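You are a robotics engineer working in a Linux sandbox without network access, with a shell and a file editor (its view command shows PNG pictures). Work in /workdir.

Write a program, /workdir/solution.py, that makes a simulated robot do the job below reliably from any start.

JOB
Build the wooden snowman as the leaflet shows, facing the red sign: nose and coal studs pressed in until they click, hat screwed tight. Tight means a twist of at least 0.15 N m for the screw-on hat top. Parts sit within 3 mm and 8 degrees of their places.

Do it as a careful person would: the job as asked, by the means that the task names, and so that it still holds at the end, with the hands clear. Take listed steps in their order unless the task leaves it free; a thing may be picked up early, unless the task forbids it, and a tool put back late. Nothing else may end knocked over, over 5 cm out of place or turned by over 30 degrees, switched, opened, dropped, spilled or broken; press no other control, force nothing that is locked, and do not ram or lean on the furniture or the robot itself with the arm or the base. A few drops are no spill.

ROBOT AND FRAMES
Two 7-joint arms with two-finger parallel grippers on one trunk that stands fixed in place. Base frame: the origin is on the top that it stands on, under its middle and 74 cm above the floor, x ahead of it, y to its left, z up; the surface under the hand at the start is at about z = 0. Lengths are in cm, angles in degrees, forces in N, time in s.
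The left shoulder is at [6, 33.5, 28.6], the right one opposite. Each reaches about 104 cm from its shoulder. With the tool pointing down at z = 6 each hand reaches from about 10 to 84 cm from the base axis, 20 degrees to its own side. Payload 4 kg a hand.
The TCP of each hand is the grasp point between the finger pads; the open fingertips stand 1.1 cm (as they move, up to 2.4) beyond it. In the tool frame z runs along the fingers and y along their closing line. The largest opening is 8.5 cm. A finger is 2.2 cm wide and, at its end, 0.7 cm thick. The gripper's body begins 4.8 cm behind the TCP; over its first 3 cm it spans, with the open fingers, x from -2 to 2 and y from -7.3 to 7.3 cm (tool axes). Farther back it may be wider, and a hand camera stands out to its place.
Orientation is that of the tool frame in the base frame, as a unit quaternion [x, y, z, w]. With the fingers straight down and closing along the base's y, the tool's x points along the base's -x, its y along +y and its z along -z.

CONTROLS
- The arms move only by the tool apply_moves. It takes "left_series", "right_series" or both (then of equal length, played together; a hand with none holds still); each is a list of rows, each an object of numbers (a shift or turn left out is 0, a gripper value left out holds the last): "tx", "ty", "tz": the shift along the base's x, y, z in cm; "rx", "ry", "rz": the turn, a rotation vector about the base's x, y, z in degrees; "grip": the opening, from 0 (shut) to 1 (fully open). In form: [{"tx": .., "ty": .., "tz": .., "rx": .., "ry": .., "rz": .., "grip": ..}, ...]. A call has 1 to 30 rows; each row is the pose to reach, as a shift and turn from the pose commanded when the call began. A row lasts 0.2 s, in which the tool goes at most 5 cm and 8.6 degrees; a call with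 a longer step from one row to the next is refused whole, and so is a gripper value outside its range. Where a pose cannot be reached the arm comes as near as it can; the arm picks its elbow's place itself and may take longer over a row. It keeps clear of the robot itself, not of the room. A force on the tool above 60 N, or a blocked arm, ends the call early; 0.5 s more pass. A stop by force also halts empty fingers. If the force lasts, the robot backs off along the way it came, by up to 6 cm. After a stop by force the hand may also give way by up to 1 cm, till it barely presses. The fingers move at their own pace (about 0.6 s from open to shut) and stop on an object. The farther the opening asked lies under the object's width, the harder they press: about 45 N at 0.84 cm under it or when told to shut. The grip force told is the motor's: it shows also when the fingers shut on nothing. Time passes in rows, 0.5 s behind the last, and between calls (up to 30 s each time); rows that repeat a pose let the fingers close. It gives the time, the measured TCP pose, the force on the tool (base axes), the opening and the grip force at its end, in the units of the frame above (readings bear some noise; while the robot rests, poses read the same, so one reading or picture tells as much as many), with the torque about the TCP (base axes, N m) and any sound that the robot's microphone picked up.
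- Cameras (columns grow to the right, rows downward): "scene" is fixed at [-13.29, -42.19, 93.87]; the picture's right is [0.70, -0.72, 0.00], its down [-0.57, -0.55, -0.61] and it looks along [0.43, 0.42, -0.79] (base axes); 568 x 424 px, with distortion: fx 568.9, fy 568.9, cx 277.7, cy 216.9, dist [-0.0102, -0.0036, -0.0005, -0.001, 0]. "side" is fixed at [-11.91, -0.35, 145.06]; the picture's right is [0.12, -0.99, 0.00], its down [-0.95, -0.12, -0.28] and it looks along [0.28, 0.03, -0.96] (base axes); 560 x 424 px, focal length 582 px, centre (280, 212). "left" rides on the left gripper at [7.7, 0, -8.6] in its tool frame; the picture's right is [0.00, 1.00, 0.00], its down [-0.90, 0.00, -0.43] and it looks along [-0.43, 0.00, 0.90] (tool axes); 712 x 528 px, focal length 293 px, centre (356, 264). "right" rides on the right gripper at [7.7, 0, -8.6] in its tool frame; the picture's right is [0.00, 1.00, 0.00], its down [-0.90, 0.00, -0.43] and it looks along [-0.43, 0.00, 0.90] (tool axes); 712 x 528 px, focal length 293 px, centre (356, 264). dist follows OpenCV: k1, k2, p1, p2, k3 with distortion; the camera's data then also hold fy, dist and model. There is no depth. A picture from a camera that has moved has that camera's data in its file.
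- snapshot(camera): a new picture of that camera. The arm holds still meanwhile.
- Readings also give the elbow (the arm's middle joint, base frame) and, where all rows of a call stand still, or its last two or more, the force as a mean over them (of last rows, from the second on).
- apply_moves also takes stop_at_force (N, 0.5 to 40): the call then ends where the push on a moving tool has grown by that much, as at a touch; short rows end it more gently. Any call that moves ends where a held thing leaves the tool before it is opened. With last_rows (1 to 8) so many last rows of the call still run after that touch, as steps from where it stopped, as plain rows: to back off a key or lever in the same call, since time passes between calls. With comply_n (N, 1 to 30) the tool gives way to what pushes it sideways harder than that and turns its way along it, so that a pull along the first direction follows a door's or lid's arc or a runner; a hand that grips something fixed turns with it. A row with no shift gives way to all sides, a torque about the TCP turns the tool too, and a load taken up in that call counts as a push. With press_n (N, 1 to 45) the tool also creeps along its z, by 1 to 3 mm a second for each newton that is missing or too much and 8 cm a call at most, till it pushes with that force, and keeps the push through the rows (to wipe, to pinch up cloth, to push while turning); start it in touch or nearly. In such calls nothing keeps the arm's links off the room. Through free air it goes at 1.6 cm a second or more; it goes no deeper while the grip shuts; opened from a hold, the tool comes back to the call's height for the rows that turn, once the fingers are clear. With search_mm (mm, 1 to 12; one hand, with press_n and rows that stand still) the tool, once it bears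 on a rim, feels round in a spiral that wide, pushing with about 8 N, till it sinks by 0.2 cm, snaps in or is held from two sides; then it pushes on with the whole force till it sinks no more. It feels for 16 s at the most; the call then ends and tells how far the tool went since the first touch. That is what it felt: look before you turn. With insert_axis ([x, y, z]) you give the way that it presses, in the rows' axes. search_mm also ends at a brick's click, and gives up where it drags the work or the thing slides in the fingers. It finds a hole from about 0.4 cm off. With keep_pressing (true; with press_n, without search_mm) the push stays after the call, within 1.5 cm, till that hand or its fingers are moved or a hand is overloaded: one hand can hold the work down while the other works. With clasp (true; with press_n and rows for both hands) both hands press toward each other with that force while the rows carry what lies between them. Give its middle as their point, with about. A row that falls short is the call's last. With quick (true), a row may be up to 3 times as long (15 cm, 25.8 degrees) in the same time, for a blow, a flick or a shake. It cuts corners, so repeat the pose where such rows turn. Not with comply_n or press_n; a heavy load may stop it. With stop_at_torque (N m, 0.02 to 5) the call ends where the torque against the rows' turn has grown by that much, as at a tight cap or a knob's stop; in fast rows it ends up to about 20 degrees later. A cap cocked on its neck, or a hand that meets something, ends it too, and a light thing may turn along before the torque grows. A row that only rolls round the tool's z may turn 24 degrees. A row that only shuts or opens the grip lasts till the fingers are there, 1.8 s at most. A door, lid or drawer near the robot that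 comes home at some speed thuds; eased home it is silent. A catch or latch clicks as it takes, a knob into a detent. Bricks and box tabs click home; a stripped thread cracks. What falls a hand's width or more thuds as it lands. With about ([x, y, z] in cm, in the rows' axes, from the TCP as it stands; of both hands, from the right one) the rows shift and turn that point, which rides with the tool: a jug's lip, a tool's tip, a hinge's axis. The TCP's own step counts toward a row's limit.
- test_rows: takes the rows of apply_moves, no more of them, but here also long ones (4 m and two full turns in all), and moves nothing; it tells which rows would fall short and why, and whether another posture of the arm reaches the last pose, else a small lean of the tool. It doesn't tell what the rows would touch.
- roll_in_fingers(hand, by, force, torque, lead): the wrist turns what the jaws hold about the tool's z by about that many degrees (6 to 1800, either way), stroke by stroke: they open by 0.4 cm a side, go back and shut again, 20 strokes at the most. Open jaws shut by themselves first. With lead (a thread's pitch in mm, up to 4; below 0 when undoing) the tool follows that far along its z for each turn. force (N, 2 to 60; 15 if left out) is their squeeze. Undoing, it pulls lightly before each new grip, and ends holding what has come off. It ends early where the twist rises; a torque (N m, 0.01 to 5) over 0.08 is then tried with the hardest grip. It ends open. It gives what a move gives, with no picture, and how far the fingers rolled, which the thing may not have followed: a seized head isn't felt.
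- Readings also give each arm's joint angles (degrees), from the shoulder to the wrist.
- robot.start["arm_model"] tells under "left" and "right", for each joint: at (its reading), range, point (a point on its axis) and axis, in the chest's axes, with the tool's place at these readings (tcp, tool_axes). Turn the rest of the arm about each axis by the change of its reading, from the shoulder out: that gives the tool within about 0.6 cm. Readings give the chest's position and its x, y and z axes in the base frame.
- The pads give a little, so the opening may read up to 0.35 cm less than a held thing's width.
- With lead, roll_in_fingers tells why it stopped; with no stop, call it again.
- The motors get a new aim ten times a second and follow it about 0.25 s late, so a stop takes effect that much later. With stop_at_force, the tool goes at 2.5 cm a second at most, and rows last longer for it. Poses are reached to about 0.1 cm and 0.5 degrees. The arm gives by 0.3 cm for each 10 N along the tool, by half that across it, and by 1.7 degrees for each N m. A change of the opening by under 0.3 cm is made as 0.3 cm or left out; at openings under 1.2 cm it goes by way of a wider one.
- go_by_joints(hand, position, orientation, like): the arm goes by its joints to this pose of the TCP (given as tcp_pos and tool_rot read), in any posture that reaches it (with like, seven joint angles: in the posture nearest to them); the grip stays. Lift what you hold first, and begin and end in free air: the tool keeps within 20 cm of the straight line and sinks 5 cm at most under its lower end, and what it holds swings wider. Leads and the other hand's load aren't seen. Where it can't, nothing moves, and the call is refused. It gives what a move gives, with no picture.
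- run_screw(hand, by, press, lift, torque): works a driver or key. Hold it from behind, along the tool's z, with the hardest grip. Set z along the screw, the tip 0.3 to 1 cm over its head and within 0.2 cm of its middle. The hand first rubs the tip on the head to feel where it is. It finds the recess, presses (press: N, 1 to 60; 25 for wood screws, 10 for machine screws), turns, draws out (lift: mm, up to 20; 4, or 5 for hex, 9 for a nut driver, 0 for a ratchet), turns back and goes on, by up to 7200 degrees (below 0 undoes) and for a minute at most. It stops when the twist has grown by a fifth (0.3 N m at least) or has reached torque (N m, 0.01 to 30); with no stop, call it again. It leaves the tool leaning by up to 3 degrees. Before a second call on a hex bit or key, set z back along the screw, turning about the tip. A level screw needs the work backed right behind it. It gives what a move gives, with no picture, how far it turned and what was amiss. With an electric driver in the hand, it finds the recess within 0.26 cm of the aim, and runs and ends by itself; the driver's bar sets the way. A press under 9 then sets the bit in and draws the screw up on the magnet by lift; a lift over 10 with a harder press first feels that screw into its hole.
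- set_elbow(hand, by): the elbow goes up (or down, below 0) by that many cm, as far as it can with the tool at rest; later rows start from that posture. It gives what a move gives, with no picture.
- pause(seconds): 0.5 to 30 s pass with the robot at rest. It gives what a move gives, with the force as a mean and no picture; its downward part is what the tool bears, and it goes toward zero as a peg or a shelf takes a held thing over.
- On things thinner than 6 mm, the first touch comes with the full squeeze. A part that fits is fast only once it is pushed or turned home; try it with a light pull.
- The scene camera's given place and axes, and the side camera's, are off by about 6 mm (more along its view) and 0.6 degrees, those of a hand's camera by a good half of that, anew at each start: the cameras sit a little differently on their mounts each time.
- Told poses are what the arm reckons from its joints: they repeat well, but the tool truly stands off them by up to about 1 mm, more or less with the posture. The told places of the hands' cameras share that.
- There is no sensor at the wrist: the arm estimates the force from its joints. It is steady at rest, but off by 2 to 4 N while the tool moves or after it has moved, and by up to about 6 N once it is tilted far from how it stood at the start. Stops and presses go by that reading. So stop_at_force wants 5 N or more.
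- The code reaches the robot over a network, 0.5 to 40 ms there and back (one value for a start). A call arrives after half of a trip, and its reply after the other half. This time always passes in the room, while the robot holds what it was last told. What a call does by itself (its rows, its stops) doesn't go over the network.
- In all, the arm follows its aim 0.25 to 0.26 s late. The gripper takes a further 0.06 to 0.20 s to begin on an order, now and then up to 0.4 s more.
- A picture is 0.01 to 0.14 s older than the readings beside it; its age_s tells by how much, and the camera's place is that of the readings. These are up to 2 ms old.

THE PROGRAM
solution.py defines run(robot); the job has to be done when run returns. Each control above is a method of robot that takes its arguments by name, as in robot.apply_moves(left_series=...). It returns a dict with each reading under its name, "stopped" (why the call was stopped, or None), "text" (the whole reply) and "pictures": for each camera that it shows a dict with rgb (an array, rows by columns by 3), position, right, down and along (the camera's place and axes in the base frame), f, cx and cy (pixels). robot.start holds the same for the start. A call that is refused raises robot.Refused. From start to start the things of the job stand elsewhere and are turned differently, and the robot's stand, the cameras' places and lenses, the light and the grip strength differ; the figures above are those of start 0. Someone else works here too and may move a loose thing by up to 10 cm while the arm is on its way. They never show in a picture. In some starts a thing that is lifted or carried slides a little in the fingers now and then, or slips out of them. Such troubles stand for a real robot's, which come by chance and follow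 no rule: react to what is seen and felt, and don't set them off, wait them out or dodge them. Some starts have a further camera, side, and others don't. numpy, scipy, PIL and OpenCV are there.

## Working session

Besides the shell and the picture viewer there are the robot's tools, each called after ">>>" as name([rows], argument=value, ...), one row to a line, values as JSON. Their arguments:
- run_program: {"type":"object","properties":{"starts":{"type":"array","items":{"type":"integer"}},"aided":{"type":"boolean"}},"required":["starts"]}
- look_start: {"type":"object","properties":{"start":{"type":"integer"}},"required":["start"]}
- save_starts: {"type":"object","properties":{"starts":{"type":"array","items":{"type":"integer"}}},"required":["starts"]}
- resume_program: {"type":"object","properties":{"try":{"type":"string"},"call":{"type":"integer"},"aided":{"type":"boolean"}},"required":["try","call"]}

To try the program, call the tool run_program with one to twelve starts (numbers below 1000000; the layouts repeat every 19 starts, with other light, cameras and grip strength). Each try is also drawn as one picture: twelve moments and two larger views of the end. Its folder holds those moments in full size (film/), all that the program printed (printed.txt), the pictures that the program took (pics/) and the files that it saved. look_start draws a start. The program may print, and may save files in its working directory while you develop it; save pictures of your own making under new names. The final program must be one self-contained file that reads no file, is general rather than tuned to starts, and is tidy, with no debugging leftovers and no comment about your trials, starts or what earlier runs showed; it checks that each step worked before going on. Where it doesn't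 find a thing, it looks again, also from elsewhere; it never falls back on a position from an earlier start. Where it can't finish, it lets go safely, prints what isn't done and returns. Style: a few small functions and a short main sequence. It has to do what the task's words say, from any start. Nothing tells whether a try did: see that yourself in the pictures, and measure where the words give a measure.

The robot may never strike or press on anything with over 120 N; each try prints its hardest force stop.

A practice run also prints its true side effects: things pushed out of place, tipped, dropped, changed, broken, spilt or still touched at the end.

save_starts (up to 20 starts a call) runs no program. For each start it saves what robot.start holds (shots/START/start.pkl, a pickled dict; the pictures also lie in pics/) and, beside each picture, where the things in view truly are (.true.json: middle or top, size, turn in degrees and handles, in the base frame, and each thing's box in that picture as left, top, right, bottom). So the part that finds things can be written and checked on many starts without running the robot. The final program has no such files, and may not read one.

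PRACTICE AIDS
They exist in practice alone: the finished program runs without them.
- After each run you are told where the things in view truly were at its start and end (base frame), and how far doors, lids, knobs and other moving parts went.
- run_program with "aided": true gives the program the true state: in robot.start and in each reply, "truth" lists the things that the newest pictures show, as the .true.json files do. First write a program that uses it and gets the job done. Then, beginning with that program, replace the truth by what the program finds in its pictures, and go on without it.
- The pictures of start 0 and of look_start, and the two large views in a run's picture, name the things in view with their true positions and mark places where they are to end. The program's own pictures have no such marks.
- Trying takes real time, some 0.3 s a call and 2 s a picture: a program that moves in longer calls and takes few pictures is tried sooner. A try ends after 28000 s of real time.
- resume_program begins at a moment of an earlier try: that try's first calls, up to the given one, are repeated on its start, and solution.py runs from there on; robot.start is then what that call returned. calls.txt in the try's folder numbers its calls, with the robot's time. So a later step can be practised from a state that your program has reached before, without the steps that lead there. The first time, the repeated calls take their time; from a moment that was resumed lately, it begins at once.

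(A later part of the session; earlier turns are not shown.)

>>> run_program(starts=[312,313,314,315,318,324,325,326,327,328,329,330], aided=true)

```text
start 312: the program ran to its end; ended at 1965 s after 1016 calls; force stops 0; side effects: none; picture: runs/027_start312/film.png
truly, at the start (base frame, cm): snowman stand middle [13.6, 10.9, 9.3], turned 84.0 degrees; big snowball middle [19.7, 25.6, 2.7], turned -45.0 degrees; middle snowball middle [21.7, 34.7, 2.3], turned -80.0 degrees; snowman head middle [29.8, 26.5, 1.9], turned -45.0 degrees; knitted scarf ring middle [28.2, 5.7, 0.5], turned 17.0 degrees; top hat brim middle [21.3, -2.6, 0.6], turned 24.0 degrees; twig arm middle [35.3, -3.5, 3.5], turned 8.0 degrees; twig arm middle [36.0, -8.5, 3.5], turned 8.0 degrees; little fir tree middle [40.3, 4.3, 3.6], turned 155.0 degrees; toy broom middle [37.5, -19.4, 4.8], turned -82.0 degrees; screw-on hat top middle [7.5, -13.7, 1.2], turned 120.0 degrees; carrot nose middle [39.5, 11.3, 0.6], turned 70.0 degrees; coal stud middle [13.4, -4.8, 0.7], turned -81.0 degrees; coal stud middle [31.5, 11.2, 0.7], turned -36.0 degrees; snowman leaflet middle [55.0, 14.4, 13.3], turned -87.0 degrees; peg board middle [33.6, -11.8, 0.9], turned -82.0 degrees
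truly, at the end (base frame, cm): snowman stand middle [33.5, 21.1, 9.3], turned -70.0 degrees; big snowball middle [33.5, 21.1, 4.5], turned -69.0 degrees; middle snowball middle [33.5, 21.1, 9.4], turned -70.0 degrees; snowman head middle [33.5, 21.1, 14.4], turned -67.0 degrees; knitted scarf ring middle [33.4, 21.1, 12.1], turned 61.0 degrees; top hat brim middle [33.4, 21.1, 16.8], turned 67.0 degrees; twig arm middle [34.6, 17.9, 11.8], turned -118.0 degrees; twig arm middle [32.2, 24.3, 11.8], turned 13.0 degrees; little fir tree middle [32.2, 26.1, 4.2], turned 100.0 degrees; toy broom middle [33.7, 15.9, 4.9], turned -77.0 degrees; screw-on hat top middle [33.5, 21.1, 18.6], turned 2.0 degrees; carrot nose middle [30.8, 20.0, 14.4], turned -67.0 degrees; coal stud middle [30.9, 20.1, 4.5], turned -69.0 degrees; coal stud middle [31.2, 20.3, 9.4], turned -70.0 degrees; peg board middle [33.6, -11.8, 0.9], turned -82.0 degrees; carousel pillar middle [37.5, -76.0, 7.1], turned -90.0 degrees
head: not where it should be: head
stud2: the stud could not be gripped as it lay
nose: not where it should be: nose
the snowman is built

start 313: the program ran to its end; ended at 1742 s after 905 calls; force stops 0; side effects: none; picture: runs/027_start313/film.png
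truly, at the start (base frame, cm): snowman stand middle [33.0, 7.1, 9.3], turned -174.0 degrees; big snowball middle [18.5, 11.8, 2.7], turned -85.0 degrees; middle snowball middle [20.2, 25.7, 2.3], turned -126.0 degrees; snowman head middle [36.9, 24.7, 1.9], turned -54.0 degrees; knitted scarf ring middle [44.5, 33.6, 0.5], turned -110.0 degrees; top hat brim middle [16.6, 4.2, 0.6], turned -78.0 degrees; twig arm middle [44.7, -9.8, 3.5], turned 0.0 degrees; twig arm middle [44.8, -14.8, 3.5], turned 0.0 degrees; little fir tree middle [30.4, -19.2, 3.6], turned -26.0 degrees; toy broom middle [44.8, -25.8, 4.8], turned -90.0 degrees; screw-on hat top middle [16.0, -10.0, 1.2], turned 15.0 degrees; carrot nose middle [28.1, -5.5, 0.6], turned 95.0 degrees; coal stud middle [33.9, -32.3, 0.7], turned -142.0 degrees; coal stud middle [43.9, -4.3, 0.7], turned -58.0 degrees; snowman leaflet middle [61.1, 4.2, 13.3], turned -91.0 degrees; peg board middle [42.0, -17.8, 0.9], turned -90.0 degrees
truly, at the end (base frame, cm): snowman stand middle [32.4, 13.1, 9.3], turned -70.0 degrees; big snowball middle [32.5, 13.0, 4.5], turned -68.0 degrees; middle snowball middle [32.5, 13.0, 9.4], turned -72.0 degrees; snowman head middle [32.5, 13.0, 14.4], turned -70.0 degrees; knitted scarf ring middle [32.5, 13.0, 12.1], turned -124.0 degrees; top hat brim middle [32.5, 13.0, 16.8], turned -46.0 degrees; twig arm middle [33.6, 9.7, 11.7], turned -161.0 degrees; twig arm middle [31.4, 16.3, 11.7], turned 14.0 degrees; little fir tree middle [31.2, 18.0, 4.2], turned -21.0 degrees; toy broom middle [32.7, 7.8, 4.9], turned 57.0 degrees; screw-on hat top middle [32.4, 13.1, 18.6], turned -127.0 degrees; carrot nose middle [29.7, 12.1, 14.4], turned -70.0 degrees; coal stud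 middle [30.2, 12.3, 9.4], turned -72.0 degrees; coal stud middle [29.8, 12.0, 4.5], turned -68.0 degrees
stand: the part slipped out of the fingers
scarf: the fingers missed the scarf
head: the head did not go in
the snowman is built

start 314: the program ran to its end; ended at 1531 s after 784 calls; force stops 0; side effects: none; picture: runs/027_start314/film.png
truly, at the start (base frame, cm): snowman stand middle [26.9, 13.1, 9.3], turned -4.0 degrees; big snowball middle [21.5, 27.3, 2.7], turned -83.0 degrees; middle snowball middle [29.7, 33.8, 2.3], turned -95.0 degrees; snowman head middle [32.3, 25.5, 1.9], turned -62.0 degrees; knitted scarf ring middle [12.5, 26.1, 0.5], turned -7.0 degrees; top hat brim middle [10.1, -1.6, 0.6], turned -41.0 degrees; twig arm middle [35.4, -6.3, 3.5], turned -4.0 degrees; twig arm middle [35.1, -11.3, 3.5], turned -4.0 degrees; little fir tree middle [17.9, -19.5, 3.6], turned 63.0 degrees; toy broom middle [34.3, -22.3, 4.8], turned -94.0 degrees; screw-on hat top middle [8.0, 8.8, 1.2], turned -165.0 degrees; carrot nose middle [46.7, -17.1, 0.6], turned -128.0 degrees; coal stud middle [37.0, 6.8, 0.7], turned -63.0 degrees; coal stud middle [17.2, 15.6, 0.7], turned 95.0 degrees; snowman leaflet middle [52.9, 18.8, 13.3], turned -96.0 degrees; wood paint pot middle [58.5, 48.6, 3.1], turned -65.0 degrees
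truly, at the end (base frame, cm): snowman stand middle [28.0, 14.0, 9.3], turned -70.0 degrees; big snowball middle [28.0, 14.0, 4.5], turned -69.0 degrees; middle snowball middle [28.0, 14.0, 9.4], turned -71.0 degrees; snowman head middle [28.0, 14.1, 14.4], turned -71.0 degrees; knitted scarf ring middle [27.9, 14.0, 12.1], turned -33.0 degrees; top hat brim middle [27.9, 14.0, 16.8], turned 1.0 degrees; twig arm middle [29.1, 10.7, 11.7], turned -113.0 degrees; twig arm middle [26.8, 17.3, 11.7], turned -108.0 degrees; little fir tree middle [26.8, 19.0, 4.2], turned 159.0 degrees; toy broom middle [28.2, 8.9, 4.9], turned 166.0 degrees; screw-on hat top middle [28.0, 14.0, 18.6], turned 162.0 degrees; carrot nose middle [25.3, 13.1, 14.4], turned -71.0 degrees; coal stud middle [25.3, 13.0, 4.5], turned -69.0 degrees; coal stud middle [25.7, 13.2, 9.4], turned -71.0 degrees; peg board middle [32.1, -14.1, 0.9], turned -94.0 degrees; carousel pillar middle [37.5, -76.0, 7.1], turned -90.0 degrees
the snowman is built

start 315: the program ran to its end; ended at 1634 s after 846 calls; force stops 0; side effects: none; picture: runs/027_start315/film.png
truly, at the start (base frame, cm): snowman stand middle [22.6, 11.4, 9.3], turned 20.0 degrees; big snowball middle [20.0, 26.3, 2.7], turned -92.0 degrees; middle snowball middle [19.8, 35.1, 2.3], turned -94.0 degrees; snowman head middle [43.8, 28.2, 1.9], turned -68.0 degrees; knitted scarf ring middle [45.0, 11.1, 0.5], turned 12.0 degrees; top hat brim middle [38.6, 19.4, 0.6], turned 14.0 degrees; twig arm middle [42.4, -5.7, 3.5], turned -3.0 degrees; twig arm middle [42.1, -10.7, 3.5], turned -3.0 degrees; little fir tree middle [37.1, 2.4, 3.6], turned -158.0 degrees; toy broom middle [41.5, -21.6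, 4.8], turned -93.0 degrees; screw-on hat top middle [38.5, 10.8, 1.2], turned -83.0 degrees; carrot nose middle [17.0, -12.2, 0.6], turned 127.0 degrees; coal stud middle [20.1, 0.4, 0.7], turned 0.0 degrees; coal stud middle [40.4, -29.7, 0.7], turned 7.0 degrees; peg board middle [39.1, -13.5, 0.9], turned -93.0 degrees; snowman leaflet middle [60.9, 10.2, 13.3], turned -88.0 degrees
truly, at the end (base frame, cm): snowman stand middle [25.8, 14.3, 9.3], turned -69.0 degrees; big snowball middle [25.8, 14.3, 4.5], turned -69.0 degrees; middle snowball middle [25.8, 14.3, 9.4], turned -68.0 degrees; snowman head middle [25.8, 14.3, 14.4], turned -69.0 degrees; knitted scarf ring middle [25.8, 14.3, 12.1], turned -81.0 degrees; top hat brim middle [25.7, 14.3, 16.8], turned 49.0 degrees; twig arm middle [24.5, 17.5, 11.7], turned -6.0 degrees; twig arm middle [27.0, 11.1, 11.7], turned -131.0 degrees; little fir tree middle [24.5, 19.3, 4.2], turned -100.0 degrees; toy broom middle [26.0, 9.1, 4.9], turned -72.0 degrees; screw-on hat top middle [25.8, 14.3, 18.6], turned 123.0 degrees; carrot nose middle [23.1, 13.3, 14.4], turned -69.0 degrees; coal stud middle [23.2, 13.3, 4.5], turned -69.0 degrees; coal stud middle [23.5, 13.4, 9.4], turned -68.0 degrees; peg board middle [39.2, -13.5, 0.9], turned -93.0 degrees
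the snowman is built

start 318: the program ran to its end; ended at 2179 s after 1095 calls; force stops 0; side effects: none; picture: runs/027_start318/film.png
truly, at the start (base frame, cm): snowman stand middle [26.3, -1.4, 9.3], turned -88.0 degrees; big snowball middle [22.7, 12.4, 2.7], turned -61.0 degrees; middle snowball middle [28.6, 28.9, 2.3], turned -132.0 degrees; snowman head middle [34.4, 14.3, 1.9], turned -81.0 degrees; knitted scarf ring middle [13.6, 17.1, 0.5], turned 60.0 degrees; top hat brim middle [0.1, -20.7, 0.6], turned -86.0 degrees; twig arm middle [35.2, -16.2, 3.5], turned 6.0 degrees; twig arm middle [35.7, -21.2, 3.5], turned 6.0 degrees; little fir tree middle [46.3, -34.5, 3.6], turned 61.0 degrees; toy broom middle [36.9, -32.1, 4.8], turned -84.0 degrees; screw-on hat top middle [37.6, -3.0, 1.2], turned -11.0 degrees; carrot nose middle [11.1, -6.8, 0.6], turned 144.0 degrees; coal stud middle [10.9, -19.4, 0.7], turned 117.0 degrees; coal stud middle [21.5, -11.4, 0.7], turned -28.0 degrees; snowman leaflet middle [54.6, 9.9, 13.3], turned -97.0 degrees; peg board middle [33.2, -24.4, 0.9], turned -84.0 degrees
truly, at the end (base frame, cm): snowman stand middle [32.3, 14.2, 9.3], turned -79.0 degrees; big snowball middle [32.3, 14.2, 4.5], turned -80.0 degrees; middle snowball middle [32.3, 14.2, 9.4], turned -78.0 degrees; snowman head middle [32.3, 14.2, 14.4], turned -80.0 degrees; knitted scarf ring middle [32.3, 14.2, 12.1], turned 131.0 degrees; top hat brim middle [32.3, 14.1, 16.8], turned -35.0 degrees; twig arm middle [35.2, -16.2, 3.5], turned 6.0 degrees; twig arm middle [35.7, -21.2, 3.5], turned 6.0 degrees; little fir tree middle [27.9, -6.1, 3.6], turned -90.0 degrees; toy broom middle [31.7, 9.0, 4.9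], turned -82.0 degrees; screw-on hat top middle [32.3, 14.2, 18.6], turned 14.0 degrees; carrot nose middle [29.4, 13.7, 14.4], turned 100.0 degrees; coal stud middle [29.9, 13.7, 9.4], turned -78.0 degrees; coal stud middle [29.5, 13.7, 4.5], turned -80.0 degrees
nose: the nose did not go in
tree: the part slipped out of the fingers
tree: not where it should be: tree
tree: not where it should be: tree
not done: tree, twig1, twig2

start 324: the program ran to its end; ended at 1756 s after 897 calls; force stops 0; side effects: none; picture: runs/027_start324/film.png
truly, at the start (base frame, cm): snowman stand middle [30.7, 9.4, 9.3], turned -60.0 degrees; big snowball middle [21.2, 26.9, 2.7], turned -88.0 degrees; middle snowball middle [29.1, 36.6, 2.3], turned -120.0 degrees; snowman head middle [27.9, 26.4, 1.9], turned -85.0 degrees; knitted scarf ring middle [41.3, 35.8, 0.5], turned -108.0 degrees; top hat brim middle [9.2, 18.8, 0.6], turned -133.0 degrees; twig arm middle [35.7, -8.2, 3.5], turned 1.0 degrees; twig arm middle [35.7, -13.2, 3.5], turned 1.0 degrees; little fir tree middle [8.8, 5.3, 3.6], turned -118.0 degrees; toy broom middle [35.9, -24.2, 4.8], turned -89.0 degrees; screw-on hat top middle [21.0, -12.6, 1.2], turned 34.0 degrees; carrot nose middle [6.5, -6.6, 0.6], turned 14.0 degrees; coal stud middle [38.8, 24.5, 0.7], turned -150.0 degrees; coal stud middle [14.8, -2.8, 0.7], turned 140.0 degrees; snowman leaflet middle [54.4, 7.2, 13.3], turned -87.0 degrees; peg board middle [33.0, -16.3, 0.9], turned -89.0 degrees
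truly, at the end (base frame, cm): snowman stand middle [32.1, 14.0, 9.3], turned -67.0 degrees; big snowball middle [32.1, 14.0, 4.5], turned -68.0 degrees; middle snowball middle [32.1, 14.0, 9.4], turned -66.0 degrees; snowman head middle [32.2, 14.0, 14.4], turned -66.0 degrees; knitted scarf ring middle [32.1, 14.0, 12.1], turned -123.0 degrees; top hat brim middle [32.1, 14.0, 16.8], turned -156.0 degrees; twig arm middle [33.5, 10.8, 11.7], turned -55.0 degrees; twig arm middle [30.7, 17.1, 11.7], turned -1.0 degrees; little fir tree middle [30.7, 18.9, 4.2], turned -65.0 degrees; toy broom middle [32.6, 8.8, 4.9], turned -97.0 degrees; screw-on hat top middle [32.1, 14.0, 18.6], turned 121.0 degrees; carrot nose middle [29.5, 12.8, 14.4], turned -66.0 degrees; coal stud middle [29.9, 13.0, 9.4], turned -66.0 degrees; coal stud middle [29.5, 12.9, 4.5], turned -68.0 degrees; peg board middle [33.0, -16.3, 0.9], turned -89.0 degrees; carousel pillar middle [37.5, -76.0, 7.1], turned -90.0 degrees
stud1: the stud did not go in
nose: the nose could not be gripped as it lay
the snowman is built

start 325: the program ran to its end; ended at 1822 s after 987 calls; force stops 0; side effects: none; picture: runs/027_start325/film.png
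truly, at the start (base frame, cm): snowman stand middle [30.7, 1.5, 9.3], turned -84.0 degrees; big snowball middle [17.3, 15.8, 2.7], turned -96.0 degrees; middle snowball middle [34.4, 35.1, 2.3], turned -116.0 degrees; snowman head middle [33.5, 19.9, 1.9], turned -60.0 degrees; knitted scarf ring middle [45.3, 35.9, 0.5], turned -33.0 degrees; top hat brim middle [31.4, -39.8, 0.6], turned 61.0 degrees; twig arm middle [41.2, -12.0, 3.5], turned -2.0 degrees; twig arm middle [41.0, -17.0, 3.5], turned -2.0 degrees; little fir tree middle [16.5, -5.2, 3.6], turned 121.0 degrees; toy broom middle [40.7, -28.0, 4.8], turned -92.0 degrees; screw-on hat top middle [21.5, -29.6, 1.2], turned -84.0 degrees; carrot nose middle [48.5, -8.8, 0.6], turned 45.0 degrees; coal stud middle [17.9, -19.6, 0.7], turned 148.0 degrees; coal stud middle [43.7, -2.4, 0.7], turned 161.0 degrees; snowman leaflet middle [61.6, 10.4, 13.3], turned -91.0 degrees; peg board middle [38.1, -19.9, 0.9], turned -92.0 degrees
truly, at the end (base frame, cm): snowman stand middle [32.6, 7.8, 9.3], turned -74.0 degrees; big snowball middle [32.7, 7.8, 4.5], turned -74.0 degrees; middle snowball middle [32.6, 7.9, 9.4], turned -73.0 degrees; snowman head middle [32.6, 7.9, 14.4], turned -74.0 degrees; knitted scarf ring middle [32.6, 7.8, 12.1], turned -173.0 degrees; top hat brim middle [32.6, 7.8, 16.8], turned 54.0 degrees; twig arm middle [33.6, 4.5, 11.7], turned -134.0 degrees; twig arm middle [31.6, 11.2, 11.7], turned 5.0 degrees; little fir tree middle [31.8, 12.9, 4.2], turned 144.0 degrees; toy broom middle [32.5, 2.6, 4.9], turned -73.0 degrees; screw-on hat top middle [32.6, 7.8, 18.6], turned -19.0 degrees; carrot nose middle [29.8, 7.1, 14.4], turned -74.0 degrees; coal stud middle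 [30.3, 7.2, 9.4], turned -73.0 degrees; coal stud middle [30.0, 7.0, 4.5], turned -74.0 degrees
broom: the broom did not go in
broom: the broom did not go in
broom: not where it should be: broom
the snowman is built

start 326: the program ran to its end; ended at 1770 s after 925 calls; force stops 0; side effects: none; picture: runs/027_start326/film.png
truly, at the start (base frame, cm): snowman stand middle [19.6, 0.6, 9.3], turned -72.0 degrees; big snowball middle [16.4, 17.8, 2.7], turned -34.0 degrees; middle snowball middle [23.7, 28.6, 2.3], turned -128.0 degrees; snowman head middle [30.3, 14.7, 1.9], turned -105.0 degrees; knitted scarf ring middle [31.5, 27.3, 0.5], turned 85.0 degrees; top hat brim middle [16.3, -18.1, 0.6], turned -72.0 degrees; twig arm middle [43.2, -1.3, 3.5], turned -9.0 degrees; twig arm middle [42.5, -6.2, 3.5], turned -9.0 degrees; little fir tree middle [37.9, -25.0, 3.6], turned -4.0 degrees; toy broom middle [40.8, -17.1, 4.8], turned -99.0 degrees; screw-on hat top middle [23.1, -19.0, 1.2], turned -68.0 degrees; carrot nose middle [40.9, 18.9, 0.6], turned 127.0 degrees; coal stud middle [19.7, -12.1, 0.7], turned -115.0 degrees; coal stud middle [29.0, -23.6, 0.7], turned 76.0 degrees; snowman leaflet middle [59.4, 10.5, 13.3], turned -85.0 degrees; peg board middle [39.3, -8.7, 0.9], turned -99.0 degrees
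truly, at the end (base frame, cm): snowman stand middle [32.7, 13.5, 9.3], turned -61.0 degrees; big snowball middle [32.8, 13.5, 4.5], turned -62.0 degrees; middle snowball middle [32.7, 13.4, 9.4], turned -61.0 degrees; snowman head middle [32.8, 13.5, 14.4], turned -61.0 degrees; knitted scarf ring middle [32.7, 13.4, 12.1], turned 74.0 degrees; top hat brim middle [32.7, 13.5, 16.8], turned -6.0 degrees; twig arm middle [34.4, 10.4, 11.7], turned -98.0 degrees; twig arm middle [31.1, 16.5, 11.8], turned 8.0 degrees; little fir tree middle [30.8, 18.2, 4.2], turned 11.0 degrees; toy broom middle [33.8, 8.3, 4.9], turned 135.0 degrees; screw-on hat top middle [32.7, 13.5, 18.6], turned -116.0 degrees; carrot nose middle [30.2, 12.1, 14.4], turned -61.0 degrees; coal stud middle [30.3, 12.1, 4.5], turned -62.0 degrees; coal stud middle [30.6, 12.3, 9.4], turned -61.0 degrees; peg board middle [39.3, -8.7, 0.9], turned -98.0 degrees; snowman leaflet middle [59.4, 10.5, 13.3], turned -85.0 degrees
nose: the nose did not go in
nose: the nose did not go in
the snowman is built

start 327: the program ran to its end; ended at 1651 s after 865 calls; force stops 0; side effects: none; picture: runs/027_start327/film.png
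truly, at the start (base frame, cm): snowman stand middle [23.0, 13.0, 9.3], turned -85.0 degrees; big snowball middle [13.6, 26.4, 2.7], turned -88.0 degrees; middle snowball middle [26.8, 35.5, 2.3], turned -144.0 degrees; snowman head middle [38.2, 22.8, 1.9], turned -41.0 degrees; knitted scarf ring middle [40.7, 36.8, 0.5], turned 88.0 degrees; top hat brim middle [37.8, -2.9, 0.6], turned 92.0 degrees; twig arm middle [29.7, -7.1, 3.5], turned -4.0 degrees; twig arm middle [29.4, -12.1, 3.5], turned -4.0 degrees; little fir tree middle [10.9, 8.5, 3.6], turned 0.0 degrees; toy broom middle [28.7, -23.0, 4.8], turned -94.0 degrees; screw-on hat top middle [31.1, -29.9, 1.2], turned -29.0 degrees; carrot nose middle [38.0, 4.9, 0.6], turned 25.0 degrees; coal stud middle [38.0, 12.1, 0.7], turned 117.0 degrees; coal stud middle [15.5, -12.8, 0.7], turned -56.0 degrees; snowman leaflet middle [56.3, 9.1, 13.3], turned -89.0 degrees; peg board middle [26.4, -14.9, 0.9], turned -94.0 degrees
truly, at the end (base frame, cm): snowman stand middle [28.5, 14.0, 9.3], turned -66.0 degrees; big snowball middle [28.5, 13.9, 4.5], turned -66.0 degrees; middle snowball middle [28.5, 14.0, 9.4], turned -66.0 degrees; snowman head middle [28.5, 13.9, 14.4], turned -66.0 degrees; knitted scarf ring middle [28.5, 14.0, 12.1], turned 45.0 degrees; top hat brim middle [28.4, 13.9, 16.8], turned 56.0 degrees; twig arm middle [29.9, 10.8, 11.7], turned -64.0 degrees; twig arm middle [27.0, 17.1, 11.7], turned -27.0 degrees; little fir tree middle [26.9, 18.8, 4.2], turned 70.0 degrees; toy broom middle [29.1, 8.7, 4.9], turned -152.0 degrees; screw-on hat top middle [28.5, 14.0, 18.6], turned -42.0 degrees; carrot nose middle [25.8, 12.8, 14.4], turned -66.0 degrees; coal stud middle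 [25.9, 12.8, 4.5], turned -66.0 degrees; coal stud middle [26.3, 13.0, 9.4], turned -66.0 degrees; peg board middle [26.4, -14.9, 0.9], turned -93.0 degrees
stud2: the stud did not go in
the snowman is built

start 328: the program ran to its end; ended at 1911 s after 980 calls; force stops 0; side effects: none; picture: runs/027_start328/film.png
truly, at the start (base frame, cm): snowman stand middle [21.4, -6.1, 9.3], turned 4.0 degrees; big snowball middle [17.0, 7.6, 2.7], turned -72.0 degrees; middle snowball middle [31.9, 20.1, 2.3], turned -88.0 degrees; snowman head middle [21.8, 16.6, 1.9], turned -67.0 degrees; knitted scarf ring middle [12.0, 23.5, 0.5], turned -151.0 degrees; top hat brim middle [21.5, -36.2, 0.6], turned 115.0 degrees; twig arm middle [38.2, -18.8, 3.5], turned -5.0 degrees; twig arm middle [37.7, -23.7, 3.5], turned -5.0 degrees; little fir tree middle [33.3, 9.9, 3.6], turned 34.0 degrees; toy broom middle [36.7, -34.7, 4.8], turned -95.0 degrees; screw-on hat top middle [55.0, -28.8, 1.2], turned 162.0 degrees; carrot nose middle [23.0, -25.3, 0.6], turned -1.0 degrees; coal stud middle [32.6, -44.4, 0.7], turned -55.0 degrees; coal stud middle [22.3, -18.5, 0.7], turned -132.0 degrees; snowman leaflet middle [55.5, 2.0, 13.3], turned -85.0 degrees; peg board middle [34.7, -26.5, 0.9], turned -95.0 degrees
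truly, at the end (base frame, cm): snowman stand middle [32.8, 7.3, 9.3], turned -70.0 degrees; big snowball middle [32.9, 7.3, 4.5], turned -69.0 degrees; middle snowball middle [32.8, 7.3, 9.4], turned -69.0 degrees; snowman head middle [32.9, 7.3, 14.4], turned -72.0 degrees; knitted scarf ring middle [32.8, 7.3, 12.1], turned -55.0 degrees; top hat brim middle [32.9, 7.3, 16.8], turned -16.0 degrees; twig arm middle [34.0, 4.1, 11.7], turned -129.0 degrees; twig arm middle [31.5, 10.5, 11.7], turned -79.0 degrees; little fir tree middle [31.6, 12.3, 4.2], turned -155.0 degrees; toy broom middle [33.1, 2.2, 4.9], turned 112.0 degrees; screw-on hat top middle [32.8, 7.3, 18.6], turned -15.0 degrees; carrot nose middle [30.1, 6.4, 14.4], turned -72.0 degrees; coal stud middle [30.2, 6.3, 4.5], turned -69.0 degrees; coal stud middle [30.5, 6.4, 9.4], turned -69.0 degrees
stand: the stand is not in sight
stand: not where it should be: stand
stand: not where it should be: stud1
the snowman is built

start 329: the program ran to its end; ended at 1897 s after 982 calls; force stops 0; side effects: none; picture: runs/027_start329/film.png
truly, at the start (base frame, cm): snowman stand middle [6.8, 16.1, 9.3], turned -153.0 degrees; big snowball middle [17.1, 32.0, 2.7], turned -55.0 degrees; middle snowball middle [14.6, 46.1, 2.3], turned -89.0 degrees; snowman head middle [33.6, 31.0, 1.9], turned -46.0 degrees; knitted scarf ring middle [39.2, 41.5, 0.5], turned 19.0 degrees; top hat brim middle [8.7, -2.7, 0.6], turned -71.0 degrees; twig arm middle [33.7, 4.5, 3.5], turned 2.0 degrees; twig arm middle [33.8, -0.5, 3.5], turned 2.0 degrees; little fir tree middle [27.5, 23.8, 3.6], turned 161.0 degrees; toy broom middle [34.2, -11.5, 4.8], turned -88.0 degrees;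 screw-on hat top middle [20.4, -4.1, 1.2], turned 84.0 degrees; carrot nose middle [21.8, 14.2, 0.6], turned 136.0 degrees; coal stud middle [32.8, 24.4, 0.7], turned 53.0 degrees; coal stud middle [31.2, 12.6, 0.7], turned 61.0 degrees; snowman leaflet middle [54.3, 13.5, 13.3], turned -88.0 degrees; peg board middle [31.1, -3.6, 0.9], turned -88.0 degrees
truly, at the end (base frame, cm): snowman stand middle [30.3, 18.9, 9.3], turned -67.0 degrees; big snowball middle [30.3, 18.9, 4.5], turned -66.0 degrees; middle snowball middle [30.4, 18.9, 9.4], turned -64.0 degrees; snowman head middle [30.3, 18.9, 14.4], turned -65.0 degrees; knitted scarf ring middle [30.3, 18.9, 12.1], turned -101.0 degrees; top hat brim middle [30.3, 18.9, 16.8], turned -9.0 degrees; twig arm middle [28.8, 22.0, 11.8], turned 63.0 degrees; twig arm middle [31.8, 15.8, 11.8], turned -133.0 degrees; little fir tree middle [28.9, 23.9, 4.2], turned -146.0 degrees; toy broom middle [30.8, 13.7, 4.9], turned -171.0 degrees; screw-on hat top middle [30.3, 18.9, 18.6], turned -144.0 degrees; carrot nose middle [27.7, 17.7, 14.4], turned -65.0 degrees; coal stud middle [28.1, 17.9, 9.4], turned -64.0 degrees; coal stud middle [27.7, 17.8, 4.5], turned -66.0 degrees; peg board middle [31.1, -3.6, 0.9], turned -88.0 degrees
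stud1: the stud did not go in
stud1: the stud did not click
stud1: the stud did not click
the snowman is built

start 330: the program ran to its end; ended at 2019 s after 998 calls; force stops 0; side effects: none; picture: runs/027_start330/film.png
truly, at the start (base frame, cm): snowman stand middle [18.6, 2.2, 9.3], turned -85.0 degrees; big snowball middle [23.0, 22.1, 2.7], turned -85.0 degrees; middle snowball middle [40.9, 28.1, 2.3], turned -89.0 degrees; snowman head middle [33.5, 26.4, 1.9], turned -48.0 degrees; knitted scarf ring middle [39.5, 9.6, 0.5], turned 0.0 degrees; top hat brim middle [34.1, -3.6, 0.6], turned -168.0 degrees; twig arm middle [40.7, -12.6, 3.5], turned -15.0 degrees; twig arm middle [39.4, -17.4, 3.5], turned -15.0 degrees; little fir tree middle [42.2, 15.0, 3.6], turned -84.0 degrees; toy broom middle [36.6, -28.0, 4.8], turned -105.0 degrees; screw-on hat top middle [15.0, -13.8, 1.2], turned 142.0 degrees; carrot nose middle [37.7, 3.7, 0.6], turned 107.0 degrees; coal stud middle [32.5, 3.1, 0.7], turned -21.0 degrees; coal stud middle [21.3, -11.1, 0.7], turned -140.0 degrees; peg board middle [36.0, -19.6, 0.9], turned -105.0 degrees; snowman leaflet middle [57.9, 8.1, 13.3], turned -91.0 degrees
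truly, at the end (base frame, cm): snowman stand middle [34.2, 14.1, 9.3], turned -69.0 degrees; big snowball middle [34.3, 14.1, 4.5], turned -69.0 degrees; middle snowball middle [34.3, 14.1, 9.4], turned -69.0 degrees; snowman head middle [34.3, 14.1, 14.4], turned -69.0 degrees; knitted scarf ring middle [34.3, 14.0, 12.1], turned -24.0 degrees; top hat brim middle [34.3, 14.0, 16.8], turned -168.0 degrees; twig arm middle [33.0, 17.3, 11.8], turned 94.0 degrees; twig arm middle [35.5, 10.8, 11.7], turned -68.0 degrees; little fir tree middle [33.0, 19.0, 4.2], turned -18.0 degrees; toy broom middle [34.4, 8.7, 4.9], turned -137.0 degrees; screw-on hat top middle [34.2, 14.1, 18.6], turned 59.0 degrees; carrot nose middle [31.6, 13.0, 14.4], turned -69.0 degrees; coal stud middle [31.6, 13.0, 4.5], turned -69.0 degrees; coal stud middle [32.0, 13.2, 9.4], turned -69.0 degrees; peg board middle [36.0, -19.6, 0.9], turned -105.0 degrees
middle: the middle did not go in
twig1: the part slipped out of the fingers
twig2: the twig could not be gripped as it lay
twig2: the twig is not in sight
twig2: the twig could not be gripped as it lay
twig2: the twig is not in sight
the snowman is built
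```

```bash
cd /workdir/runs; for s in 027_*; do echo $s $(tail -1 $s/log.txt); done; awk '/>> fetch tree/{f=1} f' 027_start318/log.txt | grep -v '^\[[0-9]*\] [0-9]*s' | grep -v 'see leaflet' | grep -v 'plan .*None' | cut -c1-170 | head -150
```

```text
027_start312 cpu 162.19474004 real 3334.54710316658
027_start313 cpu 130.343532168 real 2997.2703533172607
027_start314 cpu 140.39953496500002 real 2698.4396584033966
027_start315 cpu 136.11875916900001 real 3022.450522184372
027_start318 cpu 272.10812316799996 real 3561.713423013687
027_start324 cpu 166.191741952 real 3023.743877887726
027_start325 cpu 144.579150992 real 3064.6271233558655
027_start326 cpu 137.792247733 real 3290.893885374069
027_start327 cpu 126.57521323899999 real 3056.0728089809418
027_start328 cpu 147.004888572 real 3345.1242139339447
027_start329 cpu 136.095495183 real 3187.0468339920044
027_start330 cpu 207.400559856 real 3442.99139380455
>> fetch tree
   plan tree [ 46.21 -34.46   0.  ] [31.88 19.19  0.93] ('left', 0.69, 'h', 2.1, 'tilt 20', 'cam', 'low') 1.5s
>> take tree
   way to the tree left 0.69 z [ 0.04 -0.34 -0.94] x [-0.12  0.93 -0.34]
   tree search
[838] look 125 left tree
     see tree * 1 0.97 0.02 68 0.82
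     err tree[-0.09  0.04 -0.05]0
>> insert tree
   way to the place of the tree left 0.7 z [-0.07 -0.33 -0.94] x [ 0.19  0.92 -0.34]
   tree search
!! insert the part slipped out of the fingers
>> search tree
   way to look there left 0.96 z [ 0.18 -0.18 -0.97] x [-0.68  0.68 -0.26]
[855] look 126 left
   way to look there left 0.93 z [ 0.25  0.43 -0.87] x [-0.43 -0.75 -0.5 ]
[858] look 127 left
   locate tree 0.5 1.7 4.1 -0.9
>> fetch tree
>> set_aside tree
   plan tree [31.   -6.    0.05] [31.79 19.24  0.93] ('left', 0.72, 'h', 2.1, 'tilt 20', 'cam', 'low') 2.2s
   plan tree [28.   -6.    0.05] [31.79 19.24  0.93] ('left', 0.73, 'h', 2.1, 'tilt 20', 'cam', 'low') 2.0s
   plan tree [37.   39.    0.05] [31.79 19.24  0.93] ('left', 0.75, 'h', 2.1, 'tilt 20', 'cam', 'low') 1.2s
   plan tree [22.   -3.    0.05] [31.79 19.24  0.93] ('left', 0.73, 'h', 2.1, 'tilt 20', 'cam', 'low') 1.9s
   plan tree [40.   36.    0.05] [31.79 19.24  0.93] ('left', 0.78, 'h', 2.1, 'tilt 20', 'cam', 'low') 1.2s
   plan tree [25.   -3.    0.05] [31.79 19.24  0.93] ('left', 0.74, 'h', 2.1, 'tilt 20', 'cam', 'low') 2.0s
   plan tree [40.  33.   0.4] [31.79 19.24  0.93] ('left', 0.78, 'h', 2.1, 'tilt 20', 'cam', 'low') 1.4s
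   plan tree [28.  -3.   0.4] [31.79 19.24  0.93] ('left', 0.77, 'h', 2.1, 'tilt 20', 'cam', 'low') 1.7s
   plan tree [31.  39.   0.4] [31.79 19.24  0.93] ('left', 0.79, 'h', 2.1, 'tilt 20', 'cam', 'low') 1.2s
   plan tree [31.  33.   0.9] [31.79 19.24  0.93] ('left', 0.77, 'h', 2.1, 'tilt 20', 'cam', 'low') 1.5s
   plan tree [28.  36.   0.9] [31.79 19.24  0.93] ('left', 0.75, 'h', 2.1, 'tilt 20', 'cam', 'low') 1.1s
   plan tree [37.  30.   0.9] [31.79 19.24  0.93] ('left', 0.79, 'h', 2.1, 'tilt 20', 'cam', 'low') 1.6s
   plan tree [42.87 35.55  2.09] [32.69 -7.06  2.33] ('left', 0.98, 'h', 2.1, 'tilt 106', 'cam', 'high') 0.1s
>> take tree
   way to the tree left 0.98 z [ 0.02 -0.12 -0.99] x [ 0.99  0.16 -0.  ]
[862] look 128 left tree
     see tree * 1 0.87 0.02 94 0.85
     err tree[-0.14  0.    0.1 ]-2
>> put_down tree
   way to put the tree down left 0.89 z [-0.18 -0.32 -0.93] x [-0.79  0.61 -0.06]
   way to look there right 0.93 z [ 0.  0. -1.] x [-1.  0. -0.]
[891] look 129 right tree
     see tree * 1 0.81 0.05 90 0.74
     err tree[-0.23  0.05 -0.05]3
>> fetch tree
>> set_aside tree
   plan tree [31.   -6.    0.05] [31.81 19.19  0.93] ('right', 0.71, 'h', 2.1, 'tilt 20', 'cam', 'low') 2.2s
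   plan tree [32.88 -6.82  2.31] [31.   -6.    0.05] ('right', 0.59, 'h', 2.1, 'tilt 50', 'cam', 'low') 0.4s
>> take tree
   way to the tree right 0.59 z [ 0.74 -0.43 -0.51] x [ 0.45 -0.26  0.86]
[901] look 130 right tree
     refit stand 0.21
     see tree * 1 0.86 0.06 92 0.75
     err tree[-0.12  0.03 -0.16]5
>> put_down tree
   way to put the tree down right 0.75 z [-0.54  0.55 -0.64] x [ 0.45 -0.46 -0.77]
   way to look there right 0.85 z [ 0.22 -0.13 -0.97] x [-0.84  0.48 -0.26]
[928] look 131 right tree
     refit tree 0.09
     see tree * 1 0.07 0.85 58 0.12
   locate tree 2.0 2.5 2.8
     err tree[ 0.07 -0.08 -0.14]2
!! put_down not where it should be: tree
>> fetch tree
>> set_aside tree
   plan tree [31.   -6.    0.05] [32.04 19.08  0.93] ('right', 0.8, 'h', 2.1, 'tilt 20', 'cam', 'low') 1.7s
   plan tree [25.   -6.    0.05] [32.04 19.08  0.93] ('right', 0.81, 'h', 2.1, 'tilt 20', 'cam', 'low') 1.5s
   plan tree [22.   -6.    0.05] [32.04 19.08  0.93] ('right', 0.79, 'h', 2.1, 'tilt 20', 'cam', 'low') 1.3s
   plan tree [22.   -3.    0.05] [32.04 19.08  0.93] ('right', 0.8, 'h', 2.1, 'tilt 20', 'cam', 'low') 1.5s
   plan tree [16.   -6.    0.05] [32.04 19.08  0.93] ('right', 0.76, 'h', 2.1, 'tilt 20', 'cam', 'low') 1.3s
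   plan tree [31.   -3.    0.05] [32.04 19.08  0.93] ('right', 0.84, 'h', 2.1, 'tilt 20', 'cam', 'low') 1.3s
   plan tree [16.   0.   0.4] [32.04 19.08  0.93] ('left', 0.85, 'h', 2.1, 'tilt 20', 'cam', 'low') 1.0s
   plan tree [28.  -9.   0.4] [32.04 19.08  0.93] ('right', 0.73, 'h', 2.1, 'tilt 20', 'cam', 'low') 2.1s
   plan tree [34.  -9.   0.4] [32.04 19.08  0.93] ('left', 0.76, 'h', 2.1, 'tilt 20', 'cam', 'low') 1.6s
   plan tree [ 22.  -12.    0.9] [32.04 19.08  0.93] ('left', 0.74, 'h', 2.1, 'tilt 20', 'cam', 'low') 1.4s
   plan tree [40.  -3.   0.9] [32.04 19.08  0.93] ('left', 0.86, 'h', 2.1, 'tilt 20', 'cam', 'low') 1.3s
   plan tree [31.  33.   0.9] [32.04 19.08  0.93] ('left', 0.78, 'h', 2.1, 'tilt 20', 'cam', 'low') 1.4s
   plan tree [32.22 -7.46  2.16] [32.5  -4.68  2.33] ('right', 0.81, 'h', 2.1, 'tilt 100', 'cam', 'high') 0.2s
>> take tree
   way to the tree right 0.81 z [-0.19  0.01 -0.98] x [ 0.71 -0.69 -0.14]
[932] look 132 right tree
     see tree * 1 0.87 0.04 96 0.68
     err tree[ 0.04 -0.12  0.15]-2
>> put_down tree
   way to put the tree down right 0.94 z [-0.17  0.37 -0.92] x [-0.69 -0.7  -0.15]
   way to look there right 1.03 z [ 0. -0. -1.] x [-0.97  0.26 -0.  ]
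[949] look 133 right tree
     see tree * 1 0.82 0.02 88 0.76
     err tree[-0.02 -0.16  0.02]2
>> fetch tree
>> set_aside tree
   plan tree [31.   -6.    0.05] [31.93 18.98  0.93] ('left', 0.85, 'h', 2.1, 'tilt 20', 'cam', 'low') 1.2s
   plan tree [28.   -6.    0.05] [31.93 18.98  0.93] ('left', 0.82, 'h', 2.1, 'tilt 20', 'cam', 'low') 1.1s
   plan tree [22.   -6.    0.05] [31.93 18.98  0.93] ('right', 0.84, 'h', 2.1, 'tilt 20', 'cam', 'low') 1.0s
   plan tree [22.   -3.    0.05] [31.93 18.98  0.93] ('right', 0.8, 'h', 2.1, 'tilt 20', 'cam', 'low') 1.5s
   plan tree [19.    0.    0.05] [31.93 18.98  0.93] ('left', 0.89, 'h', 2.1, 'tilt 20', 'cam', 'low') 1.1s
   plan tree [28.   -3.    0.05] [31.93 18.98  0.93] ('right', 0.81, 'h', 2.1, 'tilt 20', 'cam', 'low') 1.7s
   plan tree [16.   0.   0.4] [31.93 18.98  0.93] ('left', 0.85, 'h', 2.1, 'tilt 20', 'cam', 'low') 1.0s
   plan tree [16.   3.   0.4] [31.93 18.98  0.93] ('right', 0.81, 'h', 2.1, 'tilt 20', 'cam', 'low') 1.5s
   plan tree [19.   3.   0.4] [31.93 18.98  0.93] ('right', 0.85, 'h', 2.1, 'tilt 20', 'cam', 'low') 1.2s
   plan tree [28.   0.   0.9] [31.93 18.98  0.93] ('right', 0.87, 'h', 2.1, 'tilt 20', 'cam', 'low') 1.4s
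   plan tree [40.  33.   0.9] [31.93 18.98  0.93] ('left', 0.85, 'h', 2.1, 'tilt 20', 'cam', 'low') 1.0s
   plan tree [40.   0.   0.9] [31.93 18.98  0.93] ('right', 0.77, 'h', 2.1, 'tilt 20', 'cam', 'low') 1.9s
   plan tree [32.05 -4.36  2.32] [29.96 -4.3   2.33] ('left', 0.77, 'h', 2.1, 'tilt 80', 'cam', 'high') 0.1s
>> take tree
   way to the tree left 0.77 z [ 0.24  0.42 -0.87] x [-0.64 -0.61 -0.47]
[961] look 134 left tree
     see tree * 1 0.92 0.03 80 0.97
     err tree[-0.19 -0.3   0.31]-3
>> put_down tree
   way to put the tree down left 0.97 z [-0.25  0.4  -0.88] x [ 0.46 -0.75 -0.47]
   way to look there left 1.06 z [ 0.  0. -1.] x [-1.  0. -0.]
[974] look 135 left tree
     see tree * 1 0.81 0.02 73 0.82
     err tree[ 0.09 -0.12 -0.01]3
>> fetch tree
>> set_aside tree
   plan tree [28.   -6.    0.05] [31.89 19.04  0.93] ('left', 1.01, 'h', 2.1, 'tilt 20', 'cam', 'low') 1.1s
   plan tree [29.56 -4.46  2.32] [28.   -6.    0.05] ('right', 0.66, 'h', 2.1, 'tilt 65', 'cam', 'high') 0.2s
>> take tree
   way to the tree right 0.66 z [-0.39  0.57 -0.73] x [ 0.41 -0.6  -0.69]
[985] look 136 right tree
     see big  1 0.52 0.01 22 0.36
     see tree * 1 0.88 0.10 69 0.80
     err tree[ 0.13 -0.17  0.12]1
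>> put_down tree
   way to put the tree down right 0.49 z [ 0.71 -0.56 -0.42] x [ 0.33 -0.26  0.91]
   way to look there right 1.02 z [ 0.  0. -1.] x [-0.97 -0.26 -0.  ]
[1013] look 137 right tree
     refit tree 0.02
     see tree * 1 0.00 0.98 48 0.02
   locate tree 2.2 1.3 3.2
     err tree[ 0.12 -0.02 -0.27]2
!! put_down not where it should be: tree
>> fetch tree
>> set_aside tree
   plan tree [28.   -6.    0.05] [31.88 19.03  0.93] ('left', 0.98, 'h', 2.1, 'tilt 20', 'cam', 'low') 1.2s
   plan tree [31.   -6.    0.05] [31.88 19.03  0.93] ('right', 1.09, 'h', 2.1, 'tilt 20', 'cam', 'low') 1.3s
   plan tree [22.   -6.    0.05] [31.88 19.03  0.93] ('left', 0.82, 'h', 2.1, 'tilt 20', 'cam', 'low') 1.4s
   plan tree [22.   -3.    0.05] [31.88 19.03  0.93] ('left', 0.87, 'h', 2.1, 'tilt 20', 'cam', 'low') 1.1s
   plan tree [19.   -6.    0.05] [31.88 19.03  0.93] ('left', 0.9, 'h', 2.1, 'tilt 20', 'cam', 'low') 1.0s
   plan tree [16.   -3.    0.05] [31.88 19.03  0.93] ('left', 1.08, 'h', 2.1, 'tilt 20', 'cam', 'low') 1.1s
   plan tree [19.  -9.   0.4] [31.88 19.03  0.93] ('right', 0.95, 'h', 2.1, 'tilt 20', 'cam', 'low') 1.1s
   plan tree [31.  -9.   0.4] [31.88 19.03  0.93] ('right', 0.9, 'h', 2.1, 'tilt 20', 'cam', 'low') 1.3s
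   plan tree [25.   0.   0.4] [31.88 19.03  0.93] ('left', 0.99, 'h', 2.1, 'tilt 20', 'cam', 'low') 1.4s
   plan tree [37.  -9.   0.9] [31.88 19.03  0.93] ('right', 1.16, 'h', 2.1, 'tilt 20', 'cam', 'low') 1.3s
   plan tree [31.  33.   0.9] [31.88 19.03  0.93] ('left', 0.89, 'h', 2.1, 'tilt 20', 'cam', 'low') 1.1s
   plan tree [37.   0.   0.9] [31.88 19.03  0.93] ('left', 1.05, 'h', 2.1, 'tilt 20', 'cam', 'low') 1.7s
   plan tree [30.15 -6.47  2.04] [29.91 -5.4   2.33] ('right', 0.81, 'h', 2.1, 'tilt 80', 'cam', 'low') 0.2s
>> take tree
```

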